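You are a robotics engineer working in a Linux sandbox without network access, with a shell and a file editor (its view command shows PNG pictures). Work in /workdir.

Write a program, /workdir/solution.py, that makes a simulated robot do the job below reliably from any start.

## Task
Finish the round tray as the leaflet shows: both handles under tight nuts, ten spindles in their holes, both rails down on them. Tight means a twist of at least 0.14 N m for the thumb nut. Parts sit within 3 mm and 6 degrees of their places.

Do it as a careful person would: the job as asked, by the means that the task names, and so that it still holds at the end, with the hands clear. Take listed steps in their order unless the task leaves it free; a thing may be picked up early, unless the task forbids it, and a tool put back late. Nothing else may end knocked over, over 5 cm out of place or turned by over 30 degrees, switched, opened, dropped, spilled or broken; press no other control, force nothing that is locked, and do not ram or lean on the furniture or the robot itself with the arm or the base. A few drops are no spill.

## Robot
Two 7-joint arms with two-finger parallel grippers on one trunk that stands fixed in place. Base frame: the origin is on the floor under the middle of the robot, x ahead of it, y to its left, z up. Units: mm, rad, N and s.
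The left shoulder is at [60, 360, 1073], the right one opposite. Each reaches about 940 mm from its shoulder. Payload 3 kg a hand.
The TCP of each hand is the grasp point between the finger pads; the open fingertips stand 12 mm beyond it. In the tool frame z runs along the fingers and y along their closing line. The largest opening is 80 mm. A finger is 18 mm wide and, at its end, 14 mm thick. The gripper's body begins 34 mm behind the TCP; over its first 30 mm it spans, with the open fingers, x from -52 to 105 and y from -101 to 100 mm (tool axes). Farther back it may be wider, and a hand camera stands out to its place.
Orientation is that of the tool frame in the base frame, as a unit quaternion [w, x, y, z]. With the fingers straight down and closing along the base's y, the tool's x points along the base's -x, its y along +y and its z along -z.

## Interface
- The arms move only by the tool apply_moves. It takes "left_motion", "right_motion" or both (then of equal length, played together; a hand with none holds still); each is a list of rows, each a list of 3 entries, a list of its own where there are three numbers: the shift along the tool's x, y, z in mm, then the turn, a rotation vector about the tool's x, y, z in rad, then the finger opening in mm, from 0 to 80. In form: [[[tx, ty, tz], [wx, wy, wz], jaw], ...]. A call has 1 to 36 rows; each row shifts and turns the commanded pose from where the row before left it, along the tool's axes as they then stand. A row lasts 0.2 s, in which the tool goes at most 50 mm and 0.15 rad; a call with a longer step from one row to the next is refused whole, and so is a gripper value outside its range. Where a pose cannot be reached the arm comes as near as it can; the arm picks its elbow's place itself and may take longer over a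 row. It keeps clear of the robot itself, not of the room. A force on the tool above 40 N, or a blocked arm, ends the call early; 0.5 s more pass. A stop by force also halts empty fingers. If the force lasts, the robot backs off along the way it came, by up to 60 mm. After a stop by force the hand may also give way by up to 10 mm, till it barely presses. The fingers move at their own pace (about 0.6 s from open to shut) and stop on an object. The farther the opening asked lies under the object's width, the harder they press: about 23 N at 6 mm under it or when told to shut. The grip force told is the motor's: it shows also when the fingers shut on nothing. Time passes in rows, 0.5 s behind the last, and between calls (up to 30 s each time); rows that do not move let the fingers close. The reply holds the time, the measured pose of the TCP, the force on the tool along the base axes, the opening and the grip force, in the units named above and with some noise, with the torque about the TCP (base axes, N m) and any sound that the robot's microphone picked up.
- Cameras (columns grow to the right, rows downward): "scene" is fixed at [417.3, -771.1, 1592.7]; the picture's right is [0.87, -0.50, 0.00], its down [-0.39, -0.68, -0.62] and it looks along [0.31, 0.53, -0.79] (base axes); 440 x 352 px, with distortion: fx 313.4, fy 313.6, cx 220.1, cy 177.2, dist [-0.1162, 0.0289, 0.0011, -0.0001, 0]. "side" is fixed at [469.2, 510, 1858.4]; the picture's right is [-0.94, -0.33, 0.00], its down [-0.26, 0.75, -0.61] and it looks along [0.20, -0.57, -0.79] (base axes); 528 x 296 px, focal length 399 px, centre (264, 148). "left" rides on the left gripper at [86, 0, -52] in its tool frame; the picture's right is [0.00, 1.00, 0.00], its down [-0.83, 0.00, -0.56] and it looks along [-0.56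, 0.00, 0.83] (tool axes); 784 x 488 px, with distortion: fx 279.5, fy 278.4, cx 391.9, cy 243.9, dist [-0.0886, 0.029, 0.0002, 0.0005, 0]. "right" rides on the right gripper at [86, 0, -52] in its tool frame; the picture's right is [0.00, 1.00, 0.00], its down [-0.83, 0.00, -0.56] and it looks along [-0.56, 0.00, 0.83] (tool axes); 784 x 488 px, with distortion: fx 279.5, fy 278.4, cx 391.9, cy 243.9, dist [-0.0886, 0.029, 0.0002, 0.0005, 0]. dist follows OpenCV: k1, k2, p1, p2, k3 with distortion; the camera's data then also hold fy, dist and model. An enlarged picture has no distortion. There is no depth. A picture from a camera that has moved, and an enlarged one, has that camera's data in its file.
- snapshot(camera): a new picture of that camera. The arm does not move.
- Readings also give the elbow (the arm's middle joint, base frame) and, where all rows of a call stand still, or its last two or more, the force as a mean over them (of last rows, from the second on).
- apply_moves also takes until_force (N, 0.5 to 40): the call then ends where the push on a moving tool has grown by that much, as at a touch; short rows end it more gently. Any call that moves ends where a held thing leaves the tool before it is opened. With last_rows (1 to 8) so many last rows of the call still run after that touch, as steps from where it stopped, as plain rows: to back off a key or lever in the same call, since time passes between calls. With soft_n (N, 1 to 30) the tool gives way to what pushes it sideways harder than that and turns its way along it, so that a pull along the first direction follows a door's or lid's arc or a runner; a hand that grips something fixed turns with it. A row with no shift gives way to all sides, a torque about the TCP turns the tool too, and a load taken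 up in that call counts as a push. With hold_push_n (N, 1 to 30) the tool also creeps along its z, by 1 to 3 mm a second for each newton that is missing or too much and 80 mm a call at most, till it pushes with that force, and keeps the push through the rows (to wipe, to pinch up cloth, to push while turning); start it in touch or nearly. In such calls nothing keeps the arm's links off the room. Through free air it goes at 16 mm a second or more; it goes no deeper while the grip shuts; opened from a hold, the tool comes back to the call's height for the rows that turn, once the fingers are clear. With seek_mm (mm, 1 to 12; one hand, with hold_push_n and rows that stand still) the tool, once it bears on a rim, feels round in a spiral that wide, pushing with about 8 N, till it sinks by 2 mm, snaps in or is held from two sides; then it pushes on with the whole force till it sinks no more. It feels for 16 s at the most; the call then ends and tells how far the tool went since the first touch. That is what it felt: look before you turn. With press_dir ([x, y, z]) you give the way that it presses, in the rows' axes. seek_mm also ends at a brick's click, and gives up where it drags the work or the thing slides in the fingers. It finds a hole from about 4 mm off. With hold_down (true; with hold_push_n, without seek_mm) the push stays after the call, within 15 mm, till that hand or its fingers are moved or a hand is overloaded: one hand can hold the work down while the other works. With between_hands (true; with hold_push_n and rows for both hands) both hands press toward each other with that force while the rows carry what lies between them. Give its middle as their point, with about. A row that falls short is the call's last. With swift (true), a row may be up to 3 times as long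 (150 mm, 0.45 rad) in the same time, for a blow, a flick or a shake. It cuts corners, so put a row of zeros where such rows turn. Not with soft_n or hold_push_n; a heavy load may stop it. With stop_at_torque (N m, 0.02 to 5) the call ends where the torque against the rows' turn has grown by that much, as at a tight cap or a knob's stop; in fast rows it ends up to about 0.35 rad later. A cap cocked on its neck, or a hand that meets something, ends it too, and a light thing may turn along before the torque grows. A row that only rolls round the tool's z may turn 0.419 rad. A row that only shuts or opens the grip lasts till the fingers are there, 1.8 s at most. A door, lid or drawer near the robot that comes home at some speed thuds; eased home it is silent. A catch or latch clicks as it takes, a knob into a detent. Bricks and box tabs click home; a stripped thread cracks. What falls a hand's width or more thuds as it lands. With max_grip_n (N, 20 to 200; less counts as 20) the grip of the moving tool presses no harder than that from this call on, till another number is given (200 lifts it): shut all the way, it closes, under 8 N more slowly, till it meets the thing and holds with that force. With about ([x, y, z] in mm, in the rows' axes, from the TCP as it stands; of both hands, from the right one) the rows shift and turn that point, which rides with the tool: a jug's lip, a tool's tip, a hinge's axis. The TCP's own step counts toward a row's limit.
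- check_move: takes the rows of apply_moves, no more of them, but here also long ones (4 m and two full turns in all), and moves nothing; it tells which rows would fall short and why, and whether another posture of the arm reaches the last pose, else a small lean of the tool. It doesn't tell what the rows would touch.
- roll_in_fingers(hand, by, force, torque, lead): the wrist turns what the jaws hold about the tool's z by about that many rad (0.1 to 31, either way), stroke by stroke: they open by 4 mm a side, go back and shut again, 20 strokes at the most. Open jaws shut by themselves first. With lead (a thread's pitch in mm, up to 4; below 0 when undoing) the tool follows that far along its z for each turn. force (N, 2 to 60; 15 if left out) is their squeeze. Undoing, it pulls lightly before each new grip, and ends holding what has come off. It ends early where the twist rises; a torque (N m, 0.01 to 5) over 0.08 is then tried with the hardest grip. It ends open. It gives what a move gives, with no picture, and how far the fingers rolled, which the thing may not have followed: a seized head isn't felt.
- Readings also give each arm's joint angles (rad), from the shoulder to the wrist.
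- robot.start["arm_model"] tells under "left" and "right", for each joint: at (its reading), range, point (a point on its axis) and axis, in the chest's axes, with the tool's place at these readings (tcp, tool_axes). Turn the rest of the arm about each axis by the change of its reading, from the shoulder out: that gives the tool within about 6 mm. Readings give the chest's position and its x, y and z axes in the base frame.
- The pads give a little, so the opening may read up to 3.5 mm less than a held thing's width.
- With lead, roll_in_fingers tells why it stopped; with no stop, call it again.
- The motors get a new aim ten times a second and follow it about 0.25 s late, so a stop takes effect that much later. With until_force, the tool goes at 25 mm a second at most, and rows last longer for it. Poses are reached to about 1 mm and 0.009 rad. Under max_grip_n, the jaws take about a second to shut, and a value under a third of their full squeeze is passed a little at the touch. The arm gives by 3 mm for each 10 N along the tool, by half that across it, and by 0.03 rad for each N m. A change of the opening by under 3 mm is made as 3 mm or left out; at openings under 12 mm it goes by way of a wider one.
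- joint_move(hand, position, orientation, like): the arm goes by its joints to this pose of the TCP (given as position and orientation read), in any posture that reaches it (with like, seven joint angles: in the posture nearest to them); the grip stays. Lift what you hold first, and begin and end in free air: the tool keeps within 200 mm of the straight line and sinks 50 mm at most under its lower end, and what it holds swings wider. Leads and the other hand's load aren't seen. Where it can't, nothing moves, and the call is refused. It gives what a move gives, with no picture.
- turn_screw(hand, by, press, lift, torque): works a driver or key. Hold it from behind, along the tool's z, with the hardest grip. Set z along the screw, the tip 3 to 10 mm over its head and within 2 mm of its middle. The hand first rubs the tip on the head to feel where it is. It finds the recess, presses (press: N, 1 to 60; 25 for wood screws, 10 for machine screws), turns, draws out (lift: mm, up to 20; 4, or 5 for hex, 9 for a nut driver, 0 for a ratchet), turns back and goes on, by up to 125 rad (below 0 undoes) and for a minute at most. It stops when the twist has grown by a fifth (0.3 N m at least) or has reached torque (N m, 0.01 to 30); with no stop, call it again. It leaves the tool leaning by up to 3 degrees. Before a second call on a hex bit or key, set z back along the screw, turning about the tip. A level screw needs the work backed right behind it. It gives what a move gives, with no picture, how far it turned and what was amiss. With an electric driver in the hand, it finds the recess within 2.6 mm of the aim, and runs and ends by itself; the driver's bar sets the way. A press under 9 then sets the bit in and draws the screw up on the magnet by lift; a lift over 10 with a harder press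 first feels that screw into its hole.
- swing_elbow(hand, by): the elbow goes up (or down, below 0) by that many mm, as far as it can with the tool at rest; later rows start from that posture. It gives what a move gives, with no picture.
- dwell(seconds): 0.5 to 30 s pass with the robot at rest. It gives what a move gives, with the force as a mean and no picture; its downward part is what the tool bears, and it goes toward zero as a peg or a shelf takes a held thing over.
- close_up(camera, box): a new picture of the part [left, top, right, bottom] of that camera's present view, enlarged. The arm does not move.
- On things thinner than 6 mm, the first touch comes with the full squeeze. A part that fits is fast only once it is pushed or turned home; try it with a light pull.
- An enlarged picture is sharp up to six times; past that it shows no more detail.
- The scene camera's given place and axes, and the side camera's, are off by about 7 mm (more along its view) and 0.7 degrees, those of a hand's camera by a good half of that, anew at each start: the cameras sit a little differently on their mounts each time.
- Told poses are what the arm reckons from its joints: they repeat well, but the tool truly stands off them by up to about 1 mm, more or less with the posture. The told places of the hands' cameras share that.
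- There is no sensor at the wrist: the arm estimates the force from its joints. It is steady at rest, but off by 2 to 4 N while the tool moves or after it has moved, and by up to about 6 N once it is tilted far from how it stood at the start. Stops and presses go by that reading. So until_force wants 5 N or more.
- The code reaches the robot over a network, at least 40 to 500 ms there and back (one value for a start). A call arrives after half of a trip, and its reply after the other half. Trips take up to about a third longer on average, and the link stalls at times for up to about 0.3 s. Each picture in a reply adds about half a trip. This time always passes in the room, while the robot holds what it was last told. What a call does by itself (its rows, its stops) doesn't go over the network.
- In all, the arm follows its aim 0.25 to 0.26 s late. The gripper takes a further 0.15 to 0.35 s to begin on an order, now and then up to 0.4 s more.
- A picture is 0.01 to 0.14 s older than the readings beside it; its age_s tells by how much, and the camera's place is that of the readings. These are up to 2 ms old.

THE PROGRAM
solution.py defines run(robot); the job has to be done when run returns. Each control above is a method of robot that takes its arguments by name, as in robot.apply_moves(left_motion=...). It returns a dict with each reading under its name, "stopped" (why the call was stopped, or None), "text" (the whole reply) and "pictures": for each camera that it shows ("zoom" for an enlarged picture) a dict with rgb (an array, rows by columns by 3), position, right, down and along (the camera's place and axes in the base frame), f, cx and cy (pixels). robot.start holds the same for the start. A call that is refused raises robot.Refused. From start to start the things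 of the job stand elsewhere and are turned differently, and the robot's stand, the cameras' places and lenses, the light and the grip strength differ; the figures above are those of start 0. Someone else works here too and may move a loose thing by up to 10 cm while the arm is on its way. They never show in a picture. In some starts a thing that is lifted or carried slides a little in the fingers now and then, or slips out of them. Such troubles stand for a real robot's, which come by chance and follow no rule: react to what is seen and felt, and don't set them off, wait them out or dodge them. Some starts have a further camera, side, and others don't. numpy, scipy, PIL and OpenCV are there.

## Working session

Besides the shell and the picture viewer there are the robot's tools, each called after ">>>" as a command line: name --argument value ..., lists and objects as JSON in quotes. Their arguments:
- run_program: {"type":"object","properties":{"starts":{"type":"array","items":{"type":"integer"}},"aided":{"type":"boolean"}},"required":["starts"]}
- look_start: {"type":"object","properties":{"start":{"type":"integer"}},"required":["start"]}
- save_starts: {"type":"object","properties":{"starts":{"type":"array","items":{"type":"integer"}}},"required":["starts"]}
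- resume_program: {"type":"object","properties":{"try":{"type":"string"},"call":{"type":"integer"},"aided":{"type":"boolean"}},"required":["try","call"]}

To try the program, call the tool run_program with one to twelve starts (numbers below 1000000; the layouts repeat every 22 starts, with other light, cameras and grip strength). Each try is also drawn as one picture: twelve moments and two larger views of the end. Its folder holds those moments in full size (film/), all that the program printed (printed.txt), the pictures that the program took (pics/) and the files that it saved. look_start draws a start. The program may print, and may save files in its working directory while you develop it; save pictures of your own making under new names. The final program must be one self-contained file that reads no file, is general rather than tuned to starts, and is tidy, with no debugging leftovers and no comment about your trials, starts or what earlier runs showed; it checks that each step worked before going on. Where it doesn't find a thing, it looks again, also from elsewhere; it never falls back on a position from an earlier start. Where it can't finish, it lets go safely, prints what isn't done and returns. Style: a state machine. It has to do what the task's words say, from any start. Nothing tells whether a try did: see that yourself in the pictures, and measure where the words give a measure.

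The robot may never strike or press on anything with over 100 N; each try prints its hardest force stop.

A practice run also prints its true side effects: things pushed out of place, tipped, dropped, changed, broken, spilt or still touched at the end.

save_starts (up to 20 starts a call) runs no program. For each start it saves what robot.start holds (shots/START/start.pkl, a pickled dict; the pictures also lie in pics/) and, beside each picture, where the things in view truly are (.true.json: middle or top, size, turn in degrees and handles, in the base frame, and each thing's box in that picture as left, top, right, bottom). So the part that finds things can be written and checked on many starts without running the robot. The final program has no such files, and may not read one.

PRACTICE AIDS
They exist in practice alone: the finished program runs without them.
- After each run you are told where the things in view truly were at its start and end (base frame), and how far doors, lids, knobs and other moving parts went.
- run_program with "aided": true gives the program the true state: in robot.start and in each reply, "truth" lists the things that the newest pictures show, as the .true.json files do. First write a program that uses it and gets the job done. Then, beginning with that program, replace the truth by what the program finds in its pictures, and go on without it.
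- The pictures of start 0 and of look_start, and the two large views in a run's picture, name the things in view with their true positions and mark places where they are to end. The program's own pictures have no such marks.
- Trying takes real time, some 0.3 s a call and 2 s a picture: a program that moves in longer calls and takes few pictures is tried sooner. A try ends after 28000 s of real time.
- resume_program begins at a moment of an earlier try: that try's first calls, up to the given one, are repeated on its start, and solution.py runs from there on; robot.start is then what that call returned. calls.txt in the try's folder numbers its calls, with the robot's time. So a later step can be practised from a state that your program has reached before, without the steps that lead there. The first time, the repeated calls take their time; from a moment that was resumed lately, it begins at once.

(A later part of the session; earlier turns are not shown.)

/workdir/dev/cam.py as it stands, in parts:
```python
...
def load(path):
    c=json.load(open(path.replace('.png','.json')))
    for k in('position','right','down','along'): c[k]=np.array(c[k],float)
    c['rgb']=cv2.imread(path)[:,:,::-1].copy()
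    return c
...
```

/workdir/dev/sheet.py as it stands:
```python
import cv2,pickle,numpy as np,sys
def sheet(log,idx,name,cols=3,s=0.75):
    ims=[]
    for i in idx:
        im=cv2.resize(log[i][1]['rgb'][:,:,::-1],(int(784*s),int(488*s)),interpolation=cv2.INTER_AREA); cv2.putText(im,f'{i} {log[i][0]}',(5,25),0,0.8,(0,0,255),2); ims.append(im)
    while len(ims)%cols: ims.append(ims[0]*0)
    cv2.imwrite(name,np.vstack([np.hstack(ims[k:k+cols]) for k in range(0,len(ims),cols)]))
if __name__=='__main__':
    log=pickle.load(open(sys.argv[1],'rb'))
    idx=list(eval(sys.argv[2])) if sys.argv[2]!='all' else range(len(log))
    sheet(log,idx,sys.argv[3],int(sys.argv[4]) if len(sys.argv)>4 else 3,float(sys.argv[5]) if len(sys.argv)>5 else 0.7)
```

>>> resume_program --try "020_start0" --call 194 --aided true

```text
start 0: the program ran to its end; ended at 414 s after 29 calls; force stops 0; side effects: none; picture: runs/021_start0/film.png
truly, at the start (base frame, mm): rose tray board middle [757.0, -256.0, 747.0], turned -87.0 degrees; spindle middle [872.0, 112.0, 758.0], turned -89.0 degrees; spindle middle [874.0, 47.0, 758.0], turned -89.0 degrees; spindle middle [875.0, -18.0, 758.0], turned -89.0 degrees; spindle middle [817.0, 111.0, 758.0], turned -89.0 degrees; spindle middle [819.0, 46.0, 758.0], turned -89.0 degrees; spindle middle [820.0, -19.0, 758.0], turned -89.0 degrees; spindle middle [762.0, 109.0, 758.0], turned -89.0 degrees; spindle middle [764.0, 44.0, 758.0], turned -89.0 degrees; spindle middle [765.0, -21.0, 758.0], turned -89.0 degrees; spindle middle [707.0, 108.0, 758.0], turned -89.0 degrees; curved rail middle [760.0, -493.0, 736.0], turned 4.0 degrees; bow handle middle [767.0, -600.0, 748.0], turned -86.0 degrees; curved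 rail middle [764.0, -545.0, 736.0], turned 4.0 degrees; bow handle middle [770.0, -645.0, 748.0], turned -86.0 degrees; thumb nut middle [654.0, 117.0, 739.0], turned 1.0 degrees
truly, at the end (base frame, mm): rose tray board middle [691.0, -255.0, 747.0], turned -89.0 degrees; spindle middle [872.0, 112.0, 758.0], turned -89.0 degrees; spindle middle [874.0, 47.0, 758.0], turned -89.0 degrees; spindle middle [875.0, -18.0, 758.0], turned -89.0 degrees; spindle middle [817.0, 111.0, 758.0], turned -89.0 degrees; spindle middle [819.0, 46.0, 758.0], turned -89.0 degrees; spindle middle [899.0, -358.0, 728.0], turned -98.0 degrees; spindle middle [799.0, -161.0, 777.0], turned -106.0 degrees; spindle middle [824.0, -204.0, 777.0], turned -105.0 degrees; spindle middle [833.0, -253.0, 777.0], turned -104.0 degrees; spindle middle [826.0, -302.0, 777.0], turned -119.0 degrees; curved rail middle [815.0, -254.0, 801.0], turned -89.0 degrees; bow handle middle [690.0, -134.0, 779.0], turned -89.0 degrees; curved rail middle [764.0, -545.0, 736.0], turned 4.0 degrees; bow handle middle [693.0, -377.0, 779.0], turned -88.0 degrees; thumb nut middle [654.0, 117.0, 739.0], turned 1.0 degrees
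 [ 758.6 -474.6  764.6] yaw 3.21 f [-0.4 -0.7  1.6] t [ 0.06 -0.33 -0.03] w 31.7 0.0  [] 389.9
r go [ 759.17 -474.37  744.02]  -> [ 758.8 -474.4  743.7] yaw 3.21 f [ 0.3 -0.4  2.1] t [ 0.09 -0.3   0.03] w 31.7 0.0  [] 391.7
r go [ 758.98 -474.39  743.86]  -> [ 758.8 -474.5  743.8] yaw 3.22 f [0.8 0.1 1.5] t [ 0.07 -0.25  0.05] w 20.2 23.5  [] 393.2
r go [ 758.8 -474.5  843.8]  -> [ 758.6 -475.   843.8] yaw 3.22 f [ 1.  -0.6  0.8] t [ 0.07 -0.13 -0.04] w 20.2 22.7  [] 395.0
r go [ 834.14 -251.16  843.18]  -> [ 834.9 -251.6  843.6] yaw 1.60 f [ 0.9 -1.4  0.8] t [ 0.26 -0.24  0.01] w 20.2 22.9  [] 398.2
r go [ 834.14 -251.16  824.18]  -> [ 834.8 -251.3  823.9] yaw 1.59 f [ 0.3 -1.1  0.7] t [ 0.22 -0.2  -0.05] w 20.2 23.1  [] 399.5
   fit [  -0.03   -0.3    15.35 -127.39  127.17    0.22] 0.87
moved [ 0.11  0.44 -0.58  0.03  0.24  0.25]
   fit [ 690.82 -254.87  759.02   -0.     -0.      0.92] 0.85
r go [ 833.52 -252.63  821.37]  -> [ 833.7 -252.3  821.4] yaw 1.59 f [ 1.2 -0.8  1.2] t [ 0.16 -0.03 -0.01] w 20.2 22.6  [] 401.5
  at [ 0.21  0.3  13.03 -0.09 -0.1   0.12]
r go [ 833.52 -252.63  818.37] {'until_force': 7} -> [ 834.2 -252.3  818.6] yaw 1.59 f [ 0.7 -1.8  1.3] t [ 0.26 -0.11  0.04] w 20.2 22.8  [] 403.7
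  at [ 0.71  0.29 10.23 -0.09 -0.1   0.12]
r go [ 833.52 -252.63  815.37] {'until_force': 7} -> [ 834.  -252.4  815. ] yaw 1.59 f [-0.3 -0.9  2.8] t [ 0.19 -0.25 -0.01] w 20.2 23.8  [] 405.4
  at [ 0.51  0.2   6.63 -0.09 -0.1   0.12]
r go [ 833.52 -252.63  812.37] {'until_force': 7} -> [ 833.2 -252.8  812.8] yaw 1.58 f [ 0.6 -1.   1.1] t [ 0.12 -0.17  0.05] w 20.2 23.8  [] 407.0
  at [-0.36 -0.17  4.43 -0.01  0.14 -0.37]
r go [ 833.52 -252.63  809.87] {'until_force': 7} -> [ 833.2 -252.6  810.1] yaw 1.58 f [0.2 0.2 1.9] t [ 0.1  -0.14  0.07] w 20.2 23.4  [] 408.6
  at [-0.36  0.03  1.73 -0.01  0.14 -0.37]
r go [ 833.52 -252.63  808.37] {'until_force': 7} -> [ 833.3 -252.9  809. ] yaw 1.59 f [0.  0.1 2.4] t [ 0.15 -0.16  0.04] w 20.2 23.0  [] 410.0
  at [-0.24 -0.25  0.63  0.07  0.06  0.2 ]
   truth [([815.0, -253.0, 801.0], -89.0, 0), ([764.0, -545.0, 736.0], 4.0, 0)]
r go [ 833.41 -252.76  808.69]  -> [ 833.3 -252.8  807.9] yaw 1.59 f [ 0.4 -1.7  2.2] t [ 0.31 -0.13 -0.01] w 32.0 0.2  [] 411.8
r go [ 833.3 -252.8  857.9]  -> [ 833.8 -253.1  858.1] yaw 1.59 f [ 0.  -1.4  1.4] t [ 0.12 -0.27 -0.12] w 32.0 0.0  [] 413.7
[-0.52 -0.13  0.33  0.19  0.91  0.25] 0.8068535825545171
   truth [([815.0, -254.0, 801.0], -89.0, 0), ([764.0, -545.0, 736.0], 4.0, 0)]
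```

```bash
cd /workdir; cat runs/021*/printed.txt | cut -c1-200 | sed 's/^r go \[[^]]*\]//'; python3 dev/sheet.py runs/021_start0/log_right.pkl all /tmp/a.png 3 0.8
```

```text
  -> [ 821.3 -168.   871.8] yaw 3.39 f [ 0.3 -1.3  2.1] t [ 0.11 -0.2   0.1 ] w 26.3 0.1  [] 373.4
  -> [ 712.9 -133.2  850.1] yaw 3.11 f [0.9 0.1 1.3] t [ 0.19 -0.23 -0.18] w 26.3 0.1  [] 375.2
  -> [ 713.2 -133.5  793.8] yaw 3.11 f [ 0.2 -0.7  2.4] t [ 0.25 -0.27  0.11] w 26.3 0.0  [] 376.8
  -> [ 713.3 -133.5  793.9] yaw 3.11 f [ 1.4 -0.9  2.5] t [ 0.2  -0.19  0.07] w 9.4 23.2  [] 378.2
  -> [ 688.8 -133.6  793.9] yaw 3.12 f [ 3.6 -0.1  1.1] t [ 0.05 -0.14  0.42] w 9.5 23.0  [] 380.7
   truth [([691.0, -255.0, 747.0], -89.0, 0)]
  -> [ 687.7 -134.   793.4] yaw 3.11 f [ 0.1 -1.   1.9] t [ 0.11 -0.2   0.07] w 25.6 0.0  [] 382.1
  -> [ 687.7 -133.9  863.2] yaw 3.11 f [ 1.6 -0.7  0.8] t [ 0.29 -0.11 -0.04] w 25.6 0.1  [] 383.3
  -> [ 679.  -259.4  899.5] yaw 3.14 f [ 0.  -0.9  1.8] t [ 0.18 -0.24  0.06] w 25.6 0.2  [] 385.3
   fit [ 691.28 -254.07  759.41    0.     -0.      1.02] 0.95
  -> [ 757.2 -474.6  830.2] yaw 3.21 f [-0.3 -0.8  1. ] t [ 0.19 -0.13 -0.13] w 31.7 0.0  [] 388.2
   fit [ 759.17 -474.37  729.02   -0.     -0.     93.9 ] 0.87
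  -> [ 758.6 -474.6  764.6] yaw 3.21 f [-0.4 -0.7  1.6] t [ 0.06 -0.33 -0.03] w 31.7 0.0  [] 389.9
  -> [ 758.8 -474.4  743.7] yaw 3.21 f [ 0.3 -0.4  2.1] t [ 0.09 -0.3   0.03] w 31.7 0.0  [] 391.7
  -> [ 758.8 -474.5  743.8] yaw 3.22 f [0.8 0.1 1.5] t [ 0.07 -0.25  0.05] w 20.2 23.5  [] 393.2
  -> [ 758.6 -475.   843.8] yaw 3.22 f [ 1.  -0.6  0.8] t [ 0.07 -0.13 -0.04] w 20.2 22.7  [] 395.0
  -> [ 834.9 -251.6  843.6] yaw 1.60 f [ 0.9 -1.4  0.8] t [ 0.26 -0.24  0.01] w 20.2 22.9  [] 398.2
  -> [ 834.8 -251.3  823.9] yaw 1.59 f [ 0.3 -1.1  0.7] t [ 0.22 -0.2  -0.05] w 20.2 23.1  [] 399.5
   fit [  -0.03   -0.3    15.35 -127.39  127.17    0.22] 0.87
moved [ 0.11  0.44 -0.58  0.03  0.24  0.25]
   fit [ 690.82 -254.87  759.02   -0.     -0.      0.92] 0.85
  -> [ 833.7 -252.3  821.4] yaw 1.59 f [ 1.2 -0.8  1.2] t [ 0.16 -0.03 -0.01] w 20.2 22.6  [] 401.5
  at [ 0.21  0.3  13.03 -0.09 -0.1   0.12]
 {'until_force': 7} -> [ 834.2 -252.3  818.6] yaw 1.59 f [ 0.7 -1.8  1.3] t [ 0.26 -0.11  0.04] w 20.2 22.8  [] 403.7
  at [ 0.71  0.29 10.23 -0.09 -0.1   0.12]
 {'until_force': 7} -> [ 834.  -252.4  815. ] yaw 1.59 f [-0.3 -0.9  2.8] t [ 0.19 -0.25 -0.01] w 20.2 23.8  [] 405.4
  at [ 0.51  0.2   6.63 -0.09 -0.1   0.12]
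 {'until_force': 7} -> [ 833.2 -252.8  812.8] yaw 1.58 f [ 0.6 -1.   1.1] t [ 0.12 -0.17  0.05] w 20.2 23.8  [] 407.0
  at [-0.36 -0.17  4.43 -0.01  0.14 -0.37]
 {'until_force': 7} -> [ 833.2 -252.6  810.1] yaw 1.58 f [0.2 0.2 1.9] t [ 0.1  -0.14  0.07] w 20.2 23.4  [] 408.6
  at [-0.36  0.03  1.73 -0.01  0.14 -0.37]
 {'until_force': 7} -> [ 833.3 -252.9  809. ] yaw 1.59 f [0.  0.1 2.4] t [ 0.15 -0.16  0.04] w 20.2 23.0  [] 410.0
  at [-0.24 -0.25  0.63  0.07  0.06  0.2 ]
   truth [([815.0, -253.0, 801.0], -89.0, 0), ([764.0, -545.0, 736.0], 4.0, 0)]
  -> [ 833.3 -252.8  807.9] yaw 1.59 f [ 0.4 -1.7  2.2] t [ 0.31 -0.13 -0.01] w 32.0 0.2  [] 411.8
  -> [ 833.8 -253.1  858.1] yaw 1.59 f [ 0.  -1.4  1.4] t [ 0.12 -0.27 -0.12] w 32.0 0.0  [] 413.7
[-0.52 -0.13  0.33  0.19  0.91  0.25] 0.8068535825545171
   truth [([815.0, -254.0, 801.0], -89.0, 0), ([764.0, -545.0, 736.0], 4.0, 0)]
```

View /tmp/a.png

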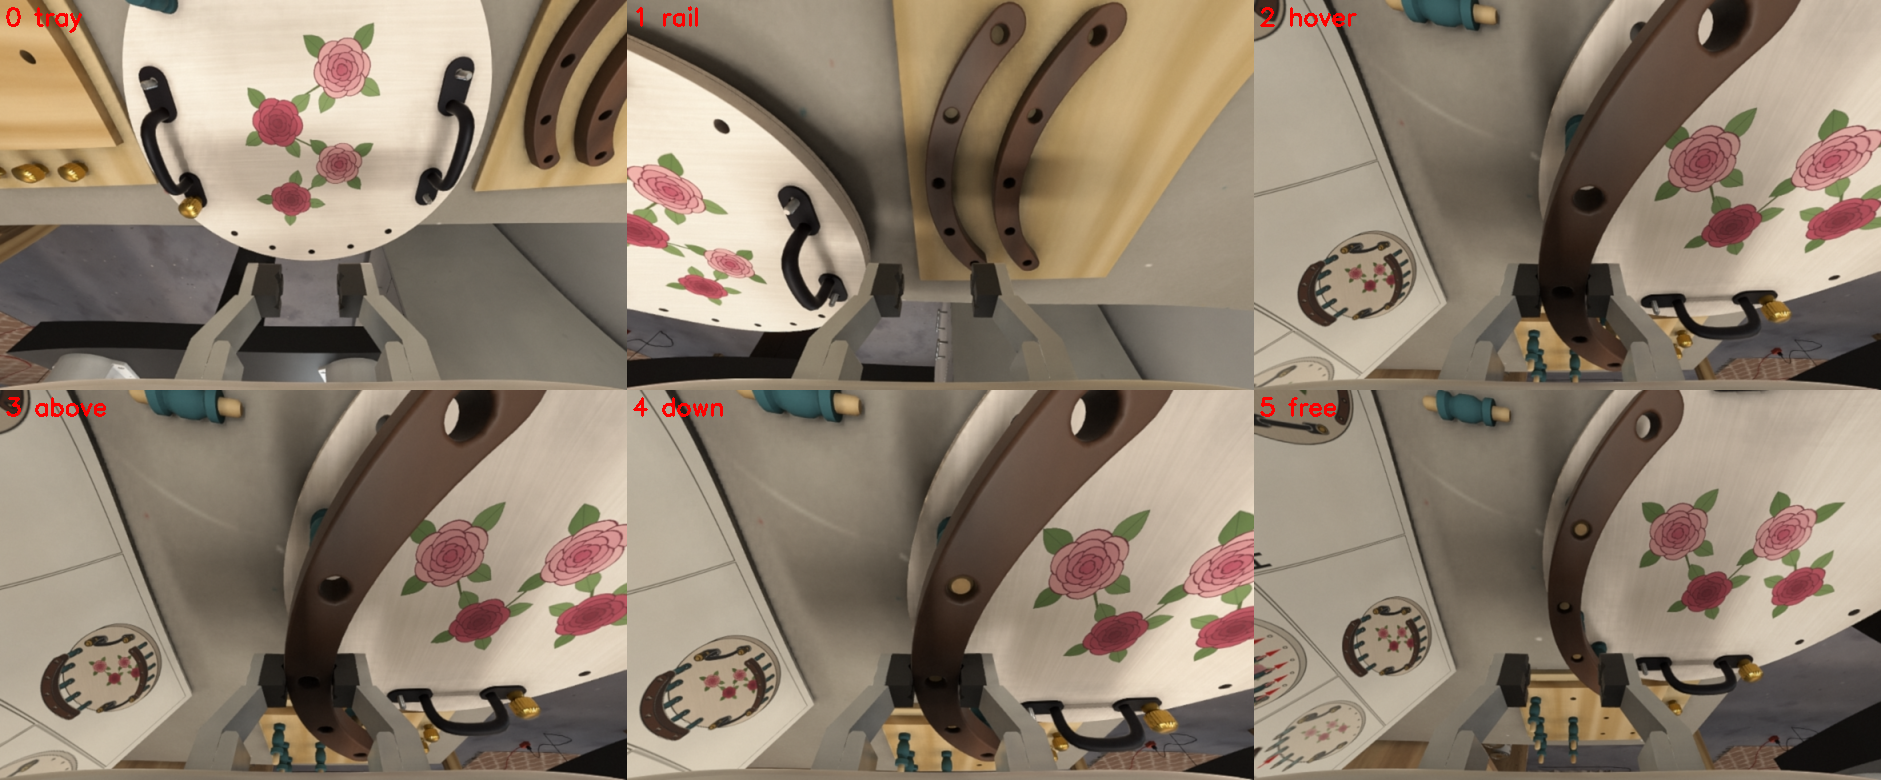

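```bash
cd /workdir; python3 - <<'EOF'
import cv2,numpy as np,pickle
ims=[]
for s in range(22):
    st=pickle.load(open(f'shots/{s}/start.pkl','rb'))
    im=st['pictures']['right']['rgb'][:,:,::-1].copy()[200:440,140:740]
    im=cv2.resize(im,None,fx=0.75,fy=0.75,interpolation=cv2.INTER_AREA)
    cv2.putText(im,str(s),(5,20),0,0.7,(0,0,255),2); ims.append(im)
    print(s,st['right_position'],st['left_position'],'side' in st['pictures'],end=' | ')
ims+=[ims[0]*0]*2
cv2.imwrite('/tmp/a.png',np.vstack([np.hstack(ims[k:k+4]) for k in range(0,24,4)]))
EOF
python3 dev/sheet.py runs/009_start0/log_left.pkl all /tmp/b.png 2 1
```

```text
0 [411.3, -329.7, 1000.7] [572.8, 110.3, 1053.4] True | 1 [522.1, -302.7, 989.6] [661.7, 125.1, 1008.8] True | 2 [563.2, -326.0, 1064.6] [515.4, 137.0, 1079.2] True | 3 [488.9, -336.4, 999.7] [418.6, 578.0, 1086.9] True | 4 [488.7, -299.7, 981.5] [615.5, 121.2, 1008.4] True | 5 [513.1, -363.6, 997.3] [623.7, 140.3, 995.7] True | 6 [534.9, -437.0, 1038.4] [419.0, 578.5, 1040.9] True | 7 [431.2, -320.7, 996.0] [563.9, 109.7, 1057.9] True | 8 [582.3, -341.5, 1026.7] [518.1, 88.2, 1012.2] True | 9 [304.0, -702.2, 1002.1] [668.0, 149.0, 995.3] True | 10 [529.5, -327.9, 993.1] [530.7, 130.1, 1047.5] True | 11 [553.3, -308.6, 1035.7] [419.0, 577.9, 1021.5] True | 12 [467.0, -378.7, 1078.1] [419.2, 576.8, 985.0] True | 13 [464.8, -300.2, 1085.9] [525.8, 102.7, 1036.8] True | 14 [538.3, -391.7, 1051.7] [581.1, 164.5, 1077.1] True | 15 [507.6, -324.6, 1035.1] [677.1, 174.9, 1048.9] True | 16 [546.3, -430.1, 1017.8] [420.8, 574.9, 1064.0] True | 17 [533.4, -405.0, 1066.4] [418.8, 578.5, 1064.1] True | 18 [515.6, -418.6, 1079.9] [545.6, 162.6, 1054.6] True | 19 [404.2, -321.5, 982.9] [534.9, 162.5, 1058.5] True | 20 [455.8, -283.0, 1071.7] [688.5, 112.3, 1039.0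] True | 21 [596.0, -346.0, 1032.5] [419.8, 576.5, 1076.1] True | 
```

View /tmp/a.png

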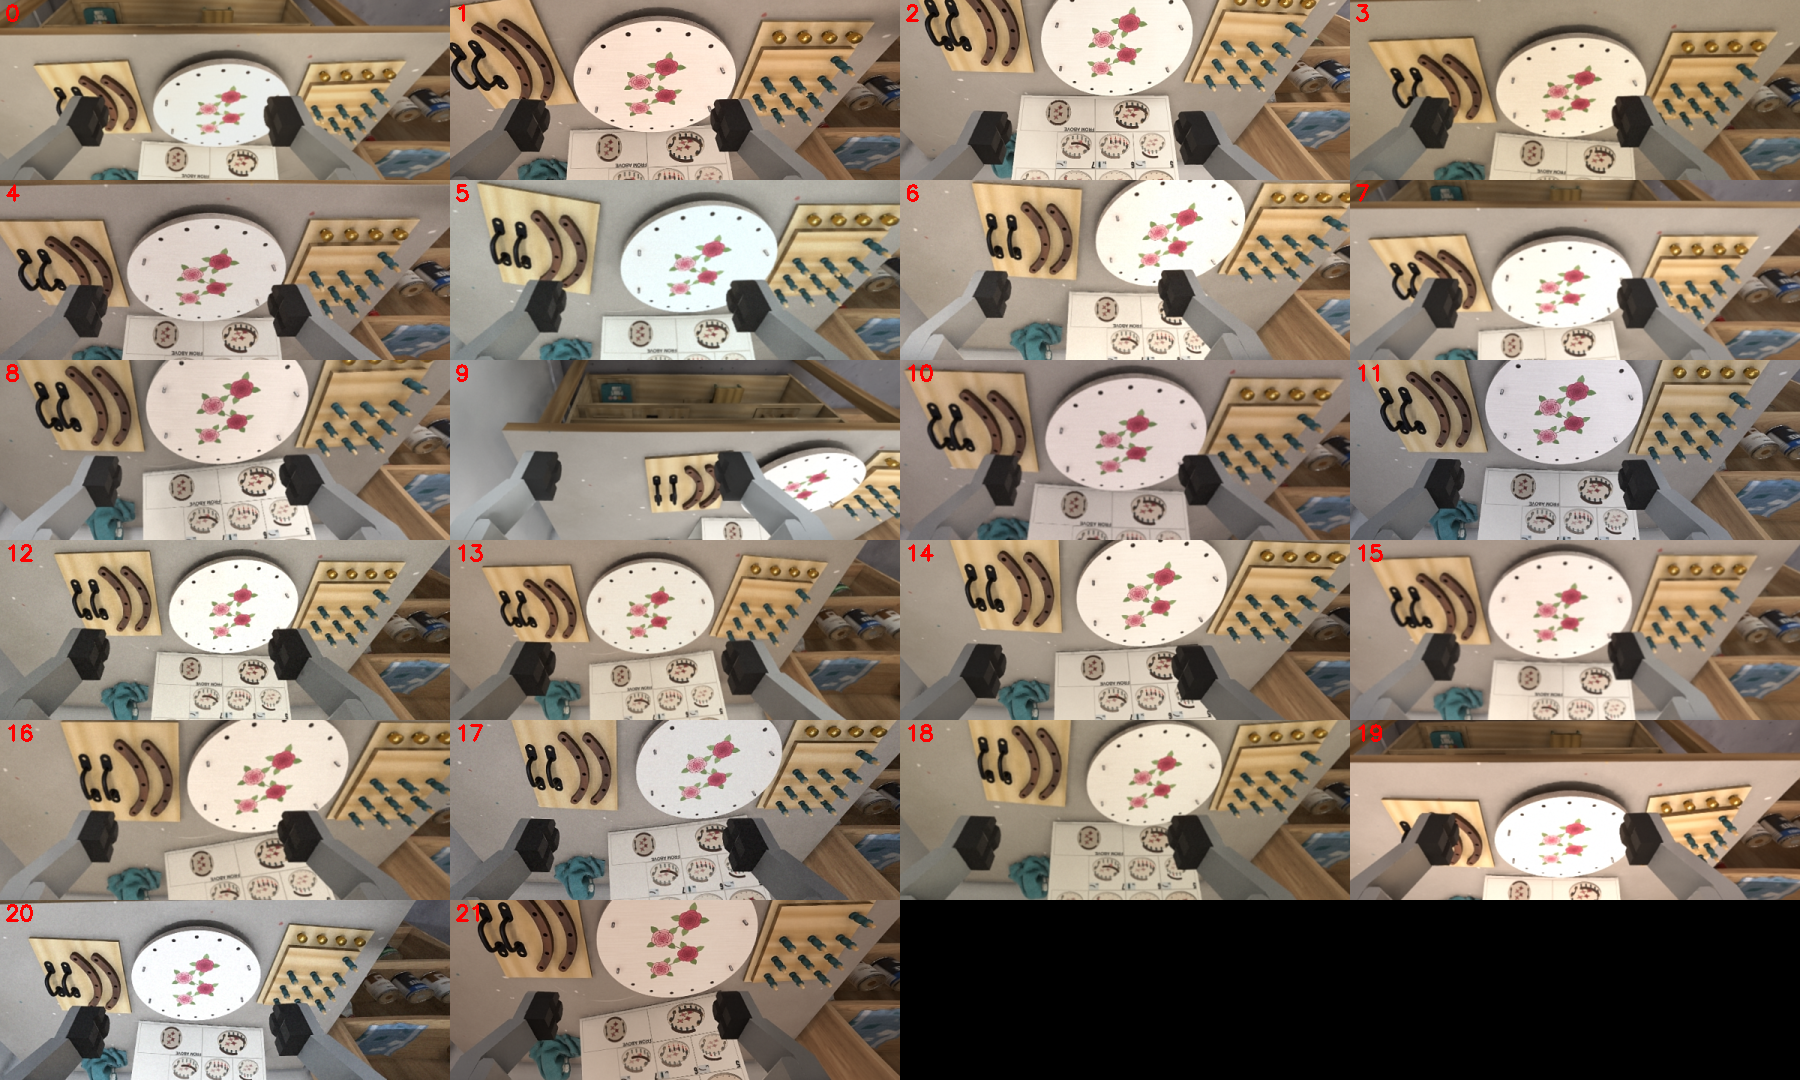

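View /tmp/b.png

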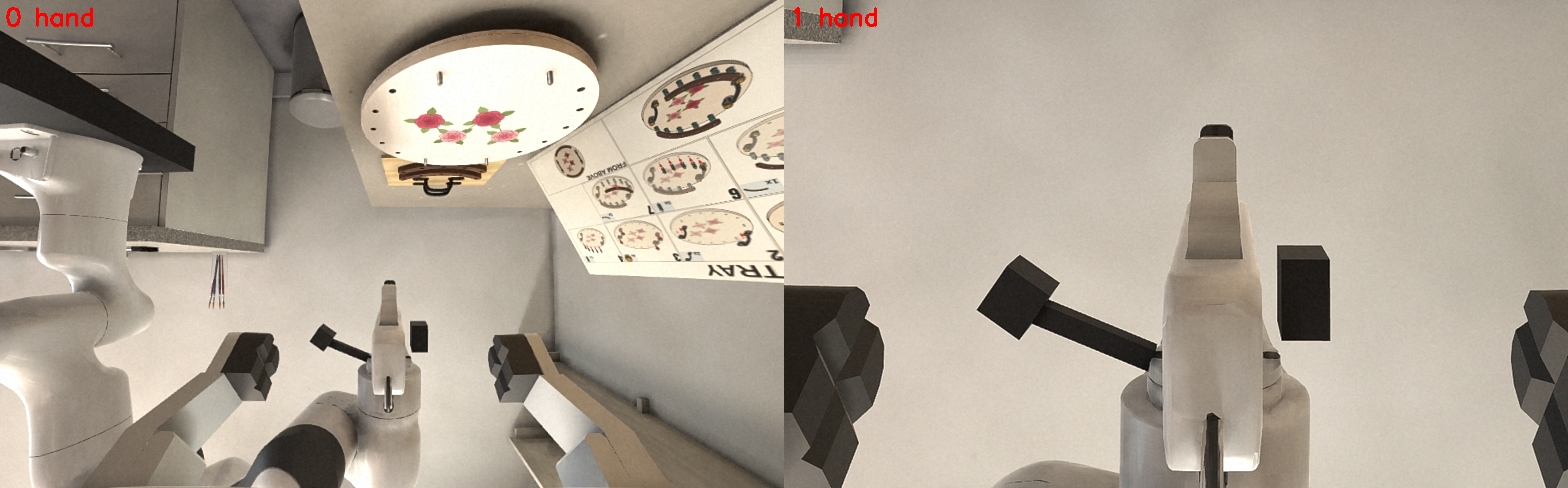

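```bash
cd /workdir && ls -la dev runs | head -80 && cat dev/vis.py
```

```text
dev:
total 72
drwxr-xr-x 2 agent agent 4096 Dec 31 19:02 .
drwxr-xr-x 7 agent agent 4096 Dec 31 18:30 ..
-rw-r--r-- 1 agent agent 3656 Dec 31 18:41 base.py
-rw-r--r-- 1 agent agent  749 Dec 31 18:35 cam.py
-rw-r--r-- 1 agent agent 4500 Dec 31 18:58 exp.py
-rw-r--r-- 1 agent agent 2797 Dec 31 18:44 geo1.py
-rw-r--r-- 1 agent agent 4431 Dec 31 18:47 geo2.py
-rw-r--r-- 1 agent agent  486 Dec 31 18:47 ovs.py
-rw-r--r-- 1 agent agent  878 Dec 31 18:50 p1.py
-rw-r--r-- 1 agent agent 2785 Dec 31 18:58 p2.py
-rw-r--r-- 1 agent agent 1730 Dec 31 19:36 p3.py
-rw-r--r-- 1 agent agent 1901 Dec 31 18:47 shapes.py
-rw-r--r-- 1 agent agent  685 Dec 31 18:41 sheet.py
-rw-r--r-- 1 agent agent 9932 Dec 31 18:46 vis.py

runs:
total 84
drwxr-xr-x 21 agent agent 4096 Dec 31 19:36 .
drwxr-xr-x  7 agent agent 4096 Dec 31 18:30 ..
drwxr-xr-x  4 agent agent 4096 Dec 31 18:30 003_start0
drwxr-xr-x  4 agent agent 4096 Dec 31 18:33 004_start0
drwxr-xr-x  4 agent agent 4096 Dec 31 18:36 005_start0
drwxr-xr-x  4 agent agent 4096 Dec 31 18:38 006_start0
drwxr-xr-x  4 agent agent 4096 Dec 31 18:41 007_start0
drwxr-xr-x  4 agent agent 4096 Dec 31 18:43 008_start0
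drwxr-xr-x  4 agent agent 4096 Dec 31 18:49 009_start0
drwxr-xr-x  4 agent agent 4096 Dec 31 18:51 010_start0
drwxr-xr-x  4 agent agent 4096 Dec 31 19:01 011_start0
drwxr-xr-x  4 agent agent 4096 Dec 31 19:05 012_start0
drwxr-xr-x  4 agent agent 4096 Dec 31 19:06 013_start0
drwxr-xr-x  4 agent agent 4096 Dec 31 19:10 014_start0
drwxr-xr-x  4 agent agent 4096 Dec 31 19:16 015_start0
drwxr-xr-x  4 agent agent 4096 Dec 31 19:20 016_start0
drwxr-xr-x  3 agent agent 4096 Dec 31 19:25 017_start0
drwxr-xr-x  4 agent agent 4096 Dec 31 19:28 018_start0
drwxr-xr-x  3 agent agent 4096 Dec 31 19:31 019_start0
drwxr-xr-x  4 agent agent 4096 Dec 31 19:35 020_start0
drwxr-xr-x  4 agent agent 4096 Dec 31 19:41 021_start0
import numpy as np, cv2
from scipy.spatial.transform import Rotation
from scipy.optimize import least_squares

def pose(rot=None, pos=(0, 0, 0)):
    out = np.eye(4)
    if rot is not None:
        out[:3, :3] = rot
    out[:3, 3] = pos
    return out

def turn(vector):
    return Rotation.from_rotvec(vector).as_matrix()

def flat(x, y, z, yaw=0.0):
    return pose(turn([0, 0, yaw]), (x, y, z))

def nudge(six):
    return pose(turn(six[3:]), six[:3])

def carry(frame, points):
    return np.asarray(points, float) @ frame[:3, :3].T + frame[:3, 3]

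inv = np.linalg.inv
CAMERA = pose(turn([0, -np.arcsin(0.5626), 0]) @ turn([0, 0, np.pi / 2]), (86.5, 0, -52.15))

def ring(radius, z=0.0, count=32, centre=(0, 0)):
    a = np.arange(count) * 2 * np.pi / count
    return np.column_stack([centre[0] + radius * np.cos(a), centre[1] + radius * np.sin(a), np.full(count, float(z))])

def block(xs, ys, zs):
    return np.array([(x, y, z) for x in xs for y in ys for z in zs], float)

DARK, TEAL, BRASS, PIN, PALE = (-.33, -.34, -.33), (-1, .4, 0), (.35, 0, -1), (.6, 0, -1), (.33, .34, .33)

class Shape:
    def __init__(self, solids=(), rims=()):
        self.solids, self.rims = list(solids), list(rims)

def turned(profile, tone):
    return [(np.vstack([ring(r0, z0), ring(r1, z1)]), tone) for (r0, z0), (r1, z1) in zip(profile, profile[1:])]

def finger_blocks(opening):
    half = opening / 2
    out = []
    for side in (1, -1):
        out.append(block((-10, 10), (side * (half - .3), side * (half + 15)), (-11, 11.5)))
        out.append(np.vstack([block((-10, 10), (side * (half + 6), side * (half + 16)), (-8,)),
                              block((-12, 12), (side * (half + 12), side * (half + 28)), (-28, -45))]))
    return out

class View:
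    def __init__(self, picture, mount, opening=80.0):
        u, _, vt = np.linalg.svd(np.column_stack([picture[k] for k in ('right', 'down', 'along')]))
        self.told = pose(u @ vt, picture['position'])
        self.tool = self.told @ inv(CAMERA)
        self.remount(mount)
        self.focal = np.array([picture['f'], picture.get('fy', picture['f'])])
        self.centre = np.array([picture['cx'], picture['cy']])
        self.dist = np.array(picture.get('dist', np.zeros(5)), float)
        self.rgb = np.asarray(picture['rgb'], np.float32)
        self.opening = opening

    def remount(self, mount):
        self.frame = self.told @ nudge(mount)
        self.inward = inv(self.frame)

    def project(self, points):
        p = carry(self.inward, points)
        x, y = (p[..., k] / np.maximum(p[..., 2], 1.0) for k in (0, 1))
        k1, k2, p1, p2, k3 = self.dist
        r2 = np.minimum(x * x + y * y, 4.0)
        gain = 1 + r2 * (k1 + r2 * (k2 + r2 * k3))
        bent = np.stack([x * gain + 2 * p1 * x * y + p2 * (r2 + 2 * x * x),
                         y * gain + 2 * p2 * x * y + p1 * (r2 + 2 * y * y)], -1)
        return bent * self.focal + self.centre

    def on_level(self, pixels, z):
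        matrix = np.array([[self.focal[0], 0, self.centre[0]], [0, self.focal[1], self.centre[1]], [0, 0, 1]])
        flat_ = cv2.undistortPointsIter(np.asarray(pixels, float).reshape(-1, 1, 2), matrix, self.dist, None, None, (3, 40, 1e-8)).reshape(-1, 2)
        rays = np.column_stack([flat_, np.ones(len(flat_))]) @ self.frame[:3, :3].T
        eye = self.frame[:3, 3]
        return eye + rays * ((z - eye[2]) / np.minimum(rays[:, 2:], -1e-3))

    def sample(self, pixels):
        p = pixels.astype(np.float32)
        return cv2.remap(self.rgb, p[..., 0], p[..., 1], cv2.INTER_CUBIC, borderMode=cv2.BORDER_REPLICATE)

    def inside(self, pixels, margin=3):
        size = np.array(self.rgb.shape[1::-1])
        return ((pixels >= margin) & (pixels < size - margin)).all(-1)

    def fingers(self):
        return [carry(self.tool, b) for b in finger_blocks(self.opening)]

def hull(pixels):
    order = cv2.convexHull(pixels.astype(np.float32), returnPoints=False).ravel()
    corners = pixels[order]
    sides = np.roll(corners, -1, 0) - corners
    lengths = np.maximum(np.linalg.norm(sides, axis=1), 1e-9)
    return order, corners, np.column_stack([sides[:, 1], -sides[:, 0]]) / lengths[:, None], lengths

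def covered(pixels, outline, margin):
    _, corners, normals, _ = outline
    return (pixels @ normals.T - (corners * normals).sum(1)).max(1) < margin

def contour(view, shape, where, hiders=(), spacing=4.0):
    """Points of the shape that lie on its outline in the view, with the outline's normals and tones."""
    hulls = [hull(view.project(carry(where, cloud))) for cloud, _ in shape.solids]
    points, normals, tones = [np.zeros((0, 3))], [np.zeros((0, 2))], [np.zeros((0, 3))]
    for (cloud, tone), (order, _, outward, lengths) in zip(shape.solids, hulls):
        if tone is None:
            continue
        ends = np.cumsum(lengths)
        marks = np.arange(spacing / 2, min(ends[-1], 4000), spacing)
        side = np.searchsorted(ends, marks)
        share = ((ends[side] - marks) / lengths[side])[:, None]
        points.append(cloud[order[side]] * share + cloud[np.roll(order, -1)[side]] * (1 - share))
        normals.append(outward[side])
        tones.append(np.tile(tone, (len(side), 1)))
    points, normals, tones = map(np.vstack, (points, normals, tones))
    beyond = view.project(carry(where, points)) + 0.7 * normals
    free = np.ones(len(points), bool)
    for outline in hulls:
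        free &= ~covered(beyond, outline, 0)
    points, normals, tones = [points[free]], [normals[free]], [tones[free]]
    for loop, tone in shape.rims:
        pixels = view.project(carry(where, loop))
        along = np.roll(pixels, -1, 0) - np.roll(pixels, 1, 0)
        outward = np.column_stack([along[:, 1], -along[:, 0]]) / np.maximum(np.linalg.norm(along, axis=1), 1e-9)[:, None]
        outward *= np.sign(((pixels - pixels.mean(0)) * outward).sum())
        points.append(loop), normals.append(outward), tones.append(np.tile(tone, (len(loop), 1)))
    points, normals, tones = map(np.vstack, (points, normals, tones))
    pixels = view.project(carry(where, points))
    keep = view.inside(pixels) & (carry(view.inward @ where, points)[:, 2] > 20)
    for cloud in [*view.fingers(), *hiders]:
        keep &= ~covered(pixels, hull(view.project(cloud)), 1.5)
    return points[keep], normals[keep], tones[keep]

def edges(view, pixels, normals, tones, reach):
    """How far along each normal the edge lies at which the tone falls off, and whether there is one."""
    step = max(0.4, reach / 16)
    half = int(np.ceil(reach / step)) + 3
    offsets = np.arange(-half, half + 1) * step
    across = normals[:, ::-1] * (1, -1)
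    lines = pixels[:, None] + offsets[None, :, None] * normals[:, None]
    colour = sum(view.sample(lines + shift * across[:, None]) for shift in (-1, 0, 1)) / 3
    level = (colour * tones[:, None]).sum(2)
    fall = (level[:, :-4] + level[:, 1:-3] - level[:, 3:-1] - level[:, 4:]) / (6 * step)
    offsets = offsets[2:-2]
    peak = (fall[:, 1:-1] >= fall[:, :-2]) & (fall[:, 1:-1] > fall[:, 2:])
    merit = peak * fall[:, 1:-1] * (1 - 0.5 * (offsets[1:-1] / (reach + step)) ** 2)
    best, rows = merit.argmax(1) + 1, np.arange(len(pixels))
    before, top, after = (fall[rows, best + k] for k in (-1, 0, 1))
    found = merit.max(1) > 0.6 + 0.012 * colour.mean(2).max(1)
    return offsets[best] + step * np.clip(0.5 * (before - after) / np.minimum(before - 2 * top + after, -1e-6), -1, 1), found

def fit(views, shape, guess, spread, reach=3.0, hiders=(), in_hand=False):
    """Moves the guess, within its spread (3 mm, 3 rad in its own axes), till the shape's outline lies on the edges.

    Returns the pose and the share of the outline that the pictures bear out."""
    spread = np.maximum(np.asarray(spread, float), 1e-6)
    change, share = np.zeros(6), 0.0
    for span in np.geomspace(reach, 0.6, 6).tolist() + [0.6]:
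        seen = []
        for view in views:
            base = view.tool @ guess if in_hand else guess
            where = base @ nudge(change)
            points, normals, tones = contour(view, shape, where, hiders)
            if len(points) < 6:
                continue
            scale = view.focal[0] / np.median(carry(view.inward @ where, points)[:, 2])
            pixels = view.project(carry(where, points))
            width = max(span * scale, 1.5)
            offsets, found = edges(view, pixels, normals, tones, width)
            seen.append((view, base, points, normals, (pixels * normals).sum(1) + offsets, found, width))
        if not seen:
            return guess, 0.0
        found, width = np.concatenate([s[5] for s in seen]), np.concatenate([np.full(len(s[5]), s[6]) for s in seen])

        def misses(six):
            return np.concatenate([(v.project(carry(base @ nudge(six), p)) * n).sum(1) - at for v, base, p, n, at, _, _ in seen])
        miss = misses(change)
        slope = np.column_stack([(misses(change + 1e-4 * unit) - miss) / 1e-4 for unit in np.eye(6)])
        step = np.zeros(6)
        for softness in (1.0, 0.5, 0.3, 0.3):
            weight = found / (1 + ((miss + slope @ step) / (softness * width)) ** 2) ** 2 / (0.8 * width) ** 2
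            step = np.linalg.solve(slope.T @ (slope * weight[:, None]) + np.diag(spread ** -2.0),
                                   -slope.T @ (weight * miss) - change / spread ** 2)
        change = change + step
        share = float(np.mean(found & (abs(miss + slope @ step) < 0.6 * width)))
    return guess @ nudge(change), share

def draw(view, shape, where, img=None, up=2, hiders=(), col=(0, 255, 0)):
    if img is None:
        img = cv2.resize(view.rgb[:, :, ::-1].astype(np.uint8), None, fx=up, fy=up, interpolation=cv2.INTER_CUBIC)
    p, n, t = contour(view, shape, where, hiders)
    if len(p):
        for u, v in (view.project(carry(where, p)) + 0.5) * up - 0.5:
            cv2.circle(img, (int(u * 16), int(v * 16)), 16, col, -1, cv2.LINE_AA, 4)
    return img
```

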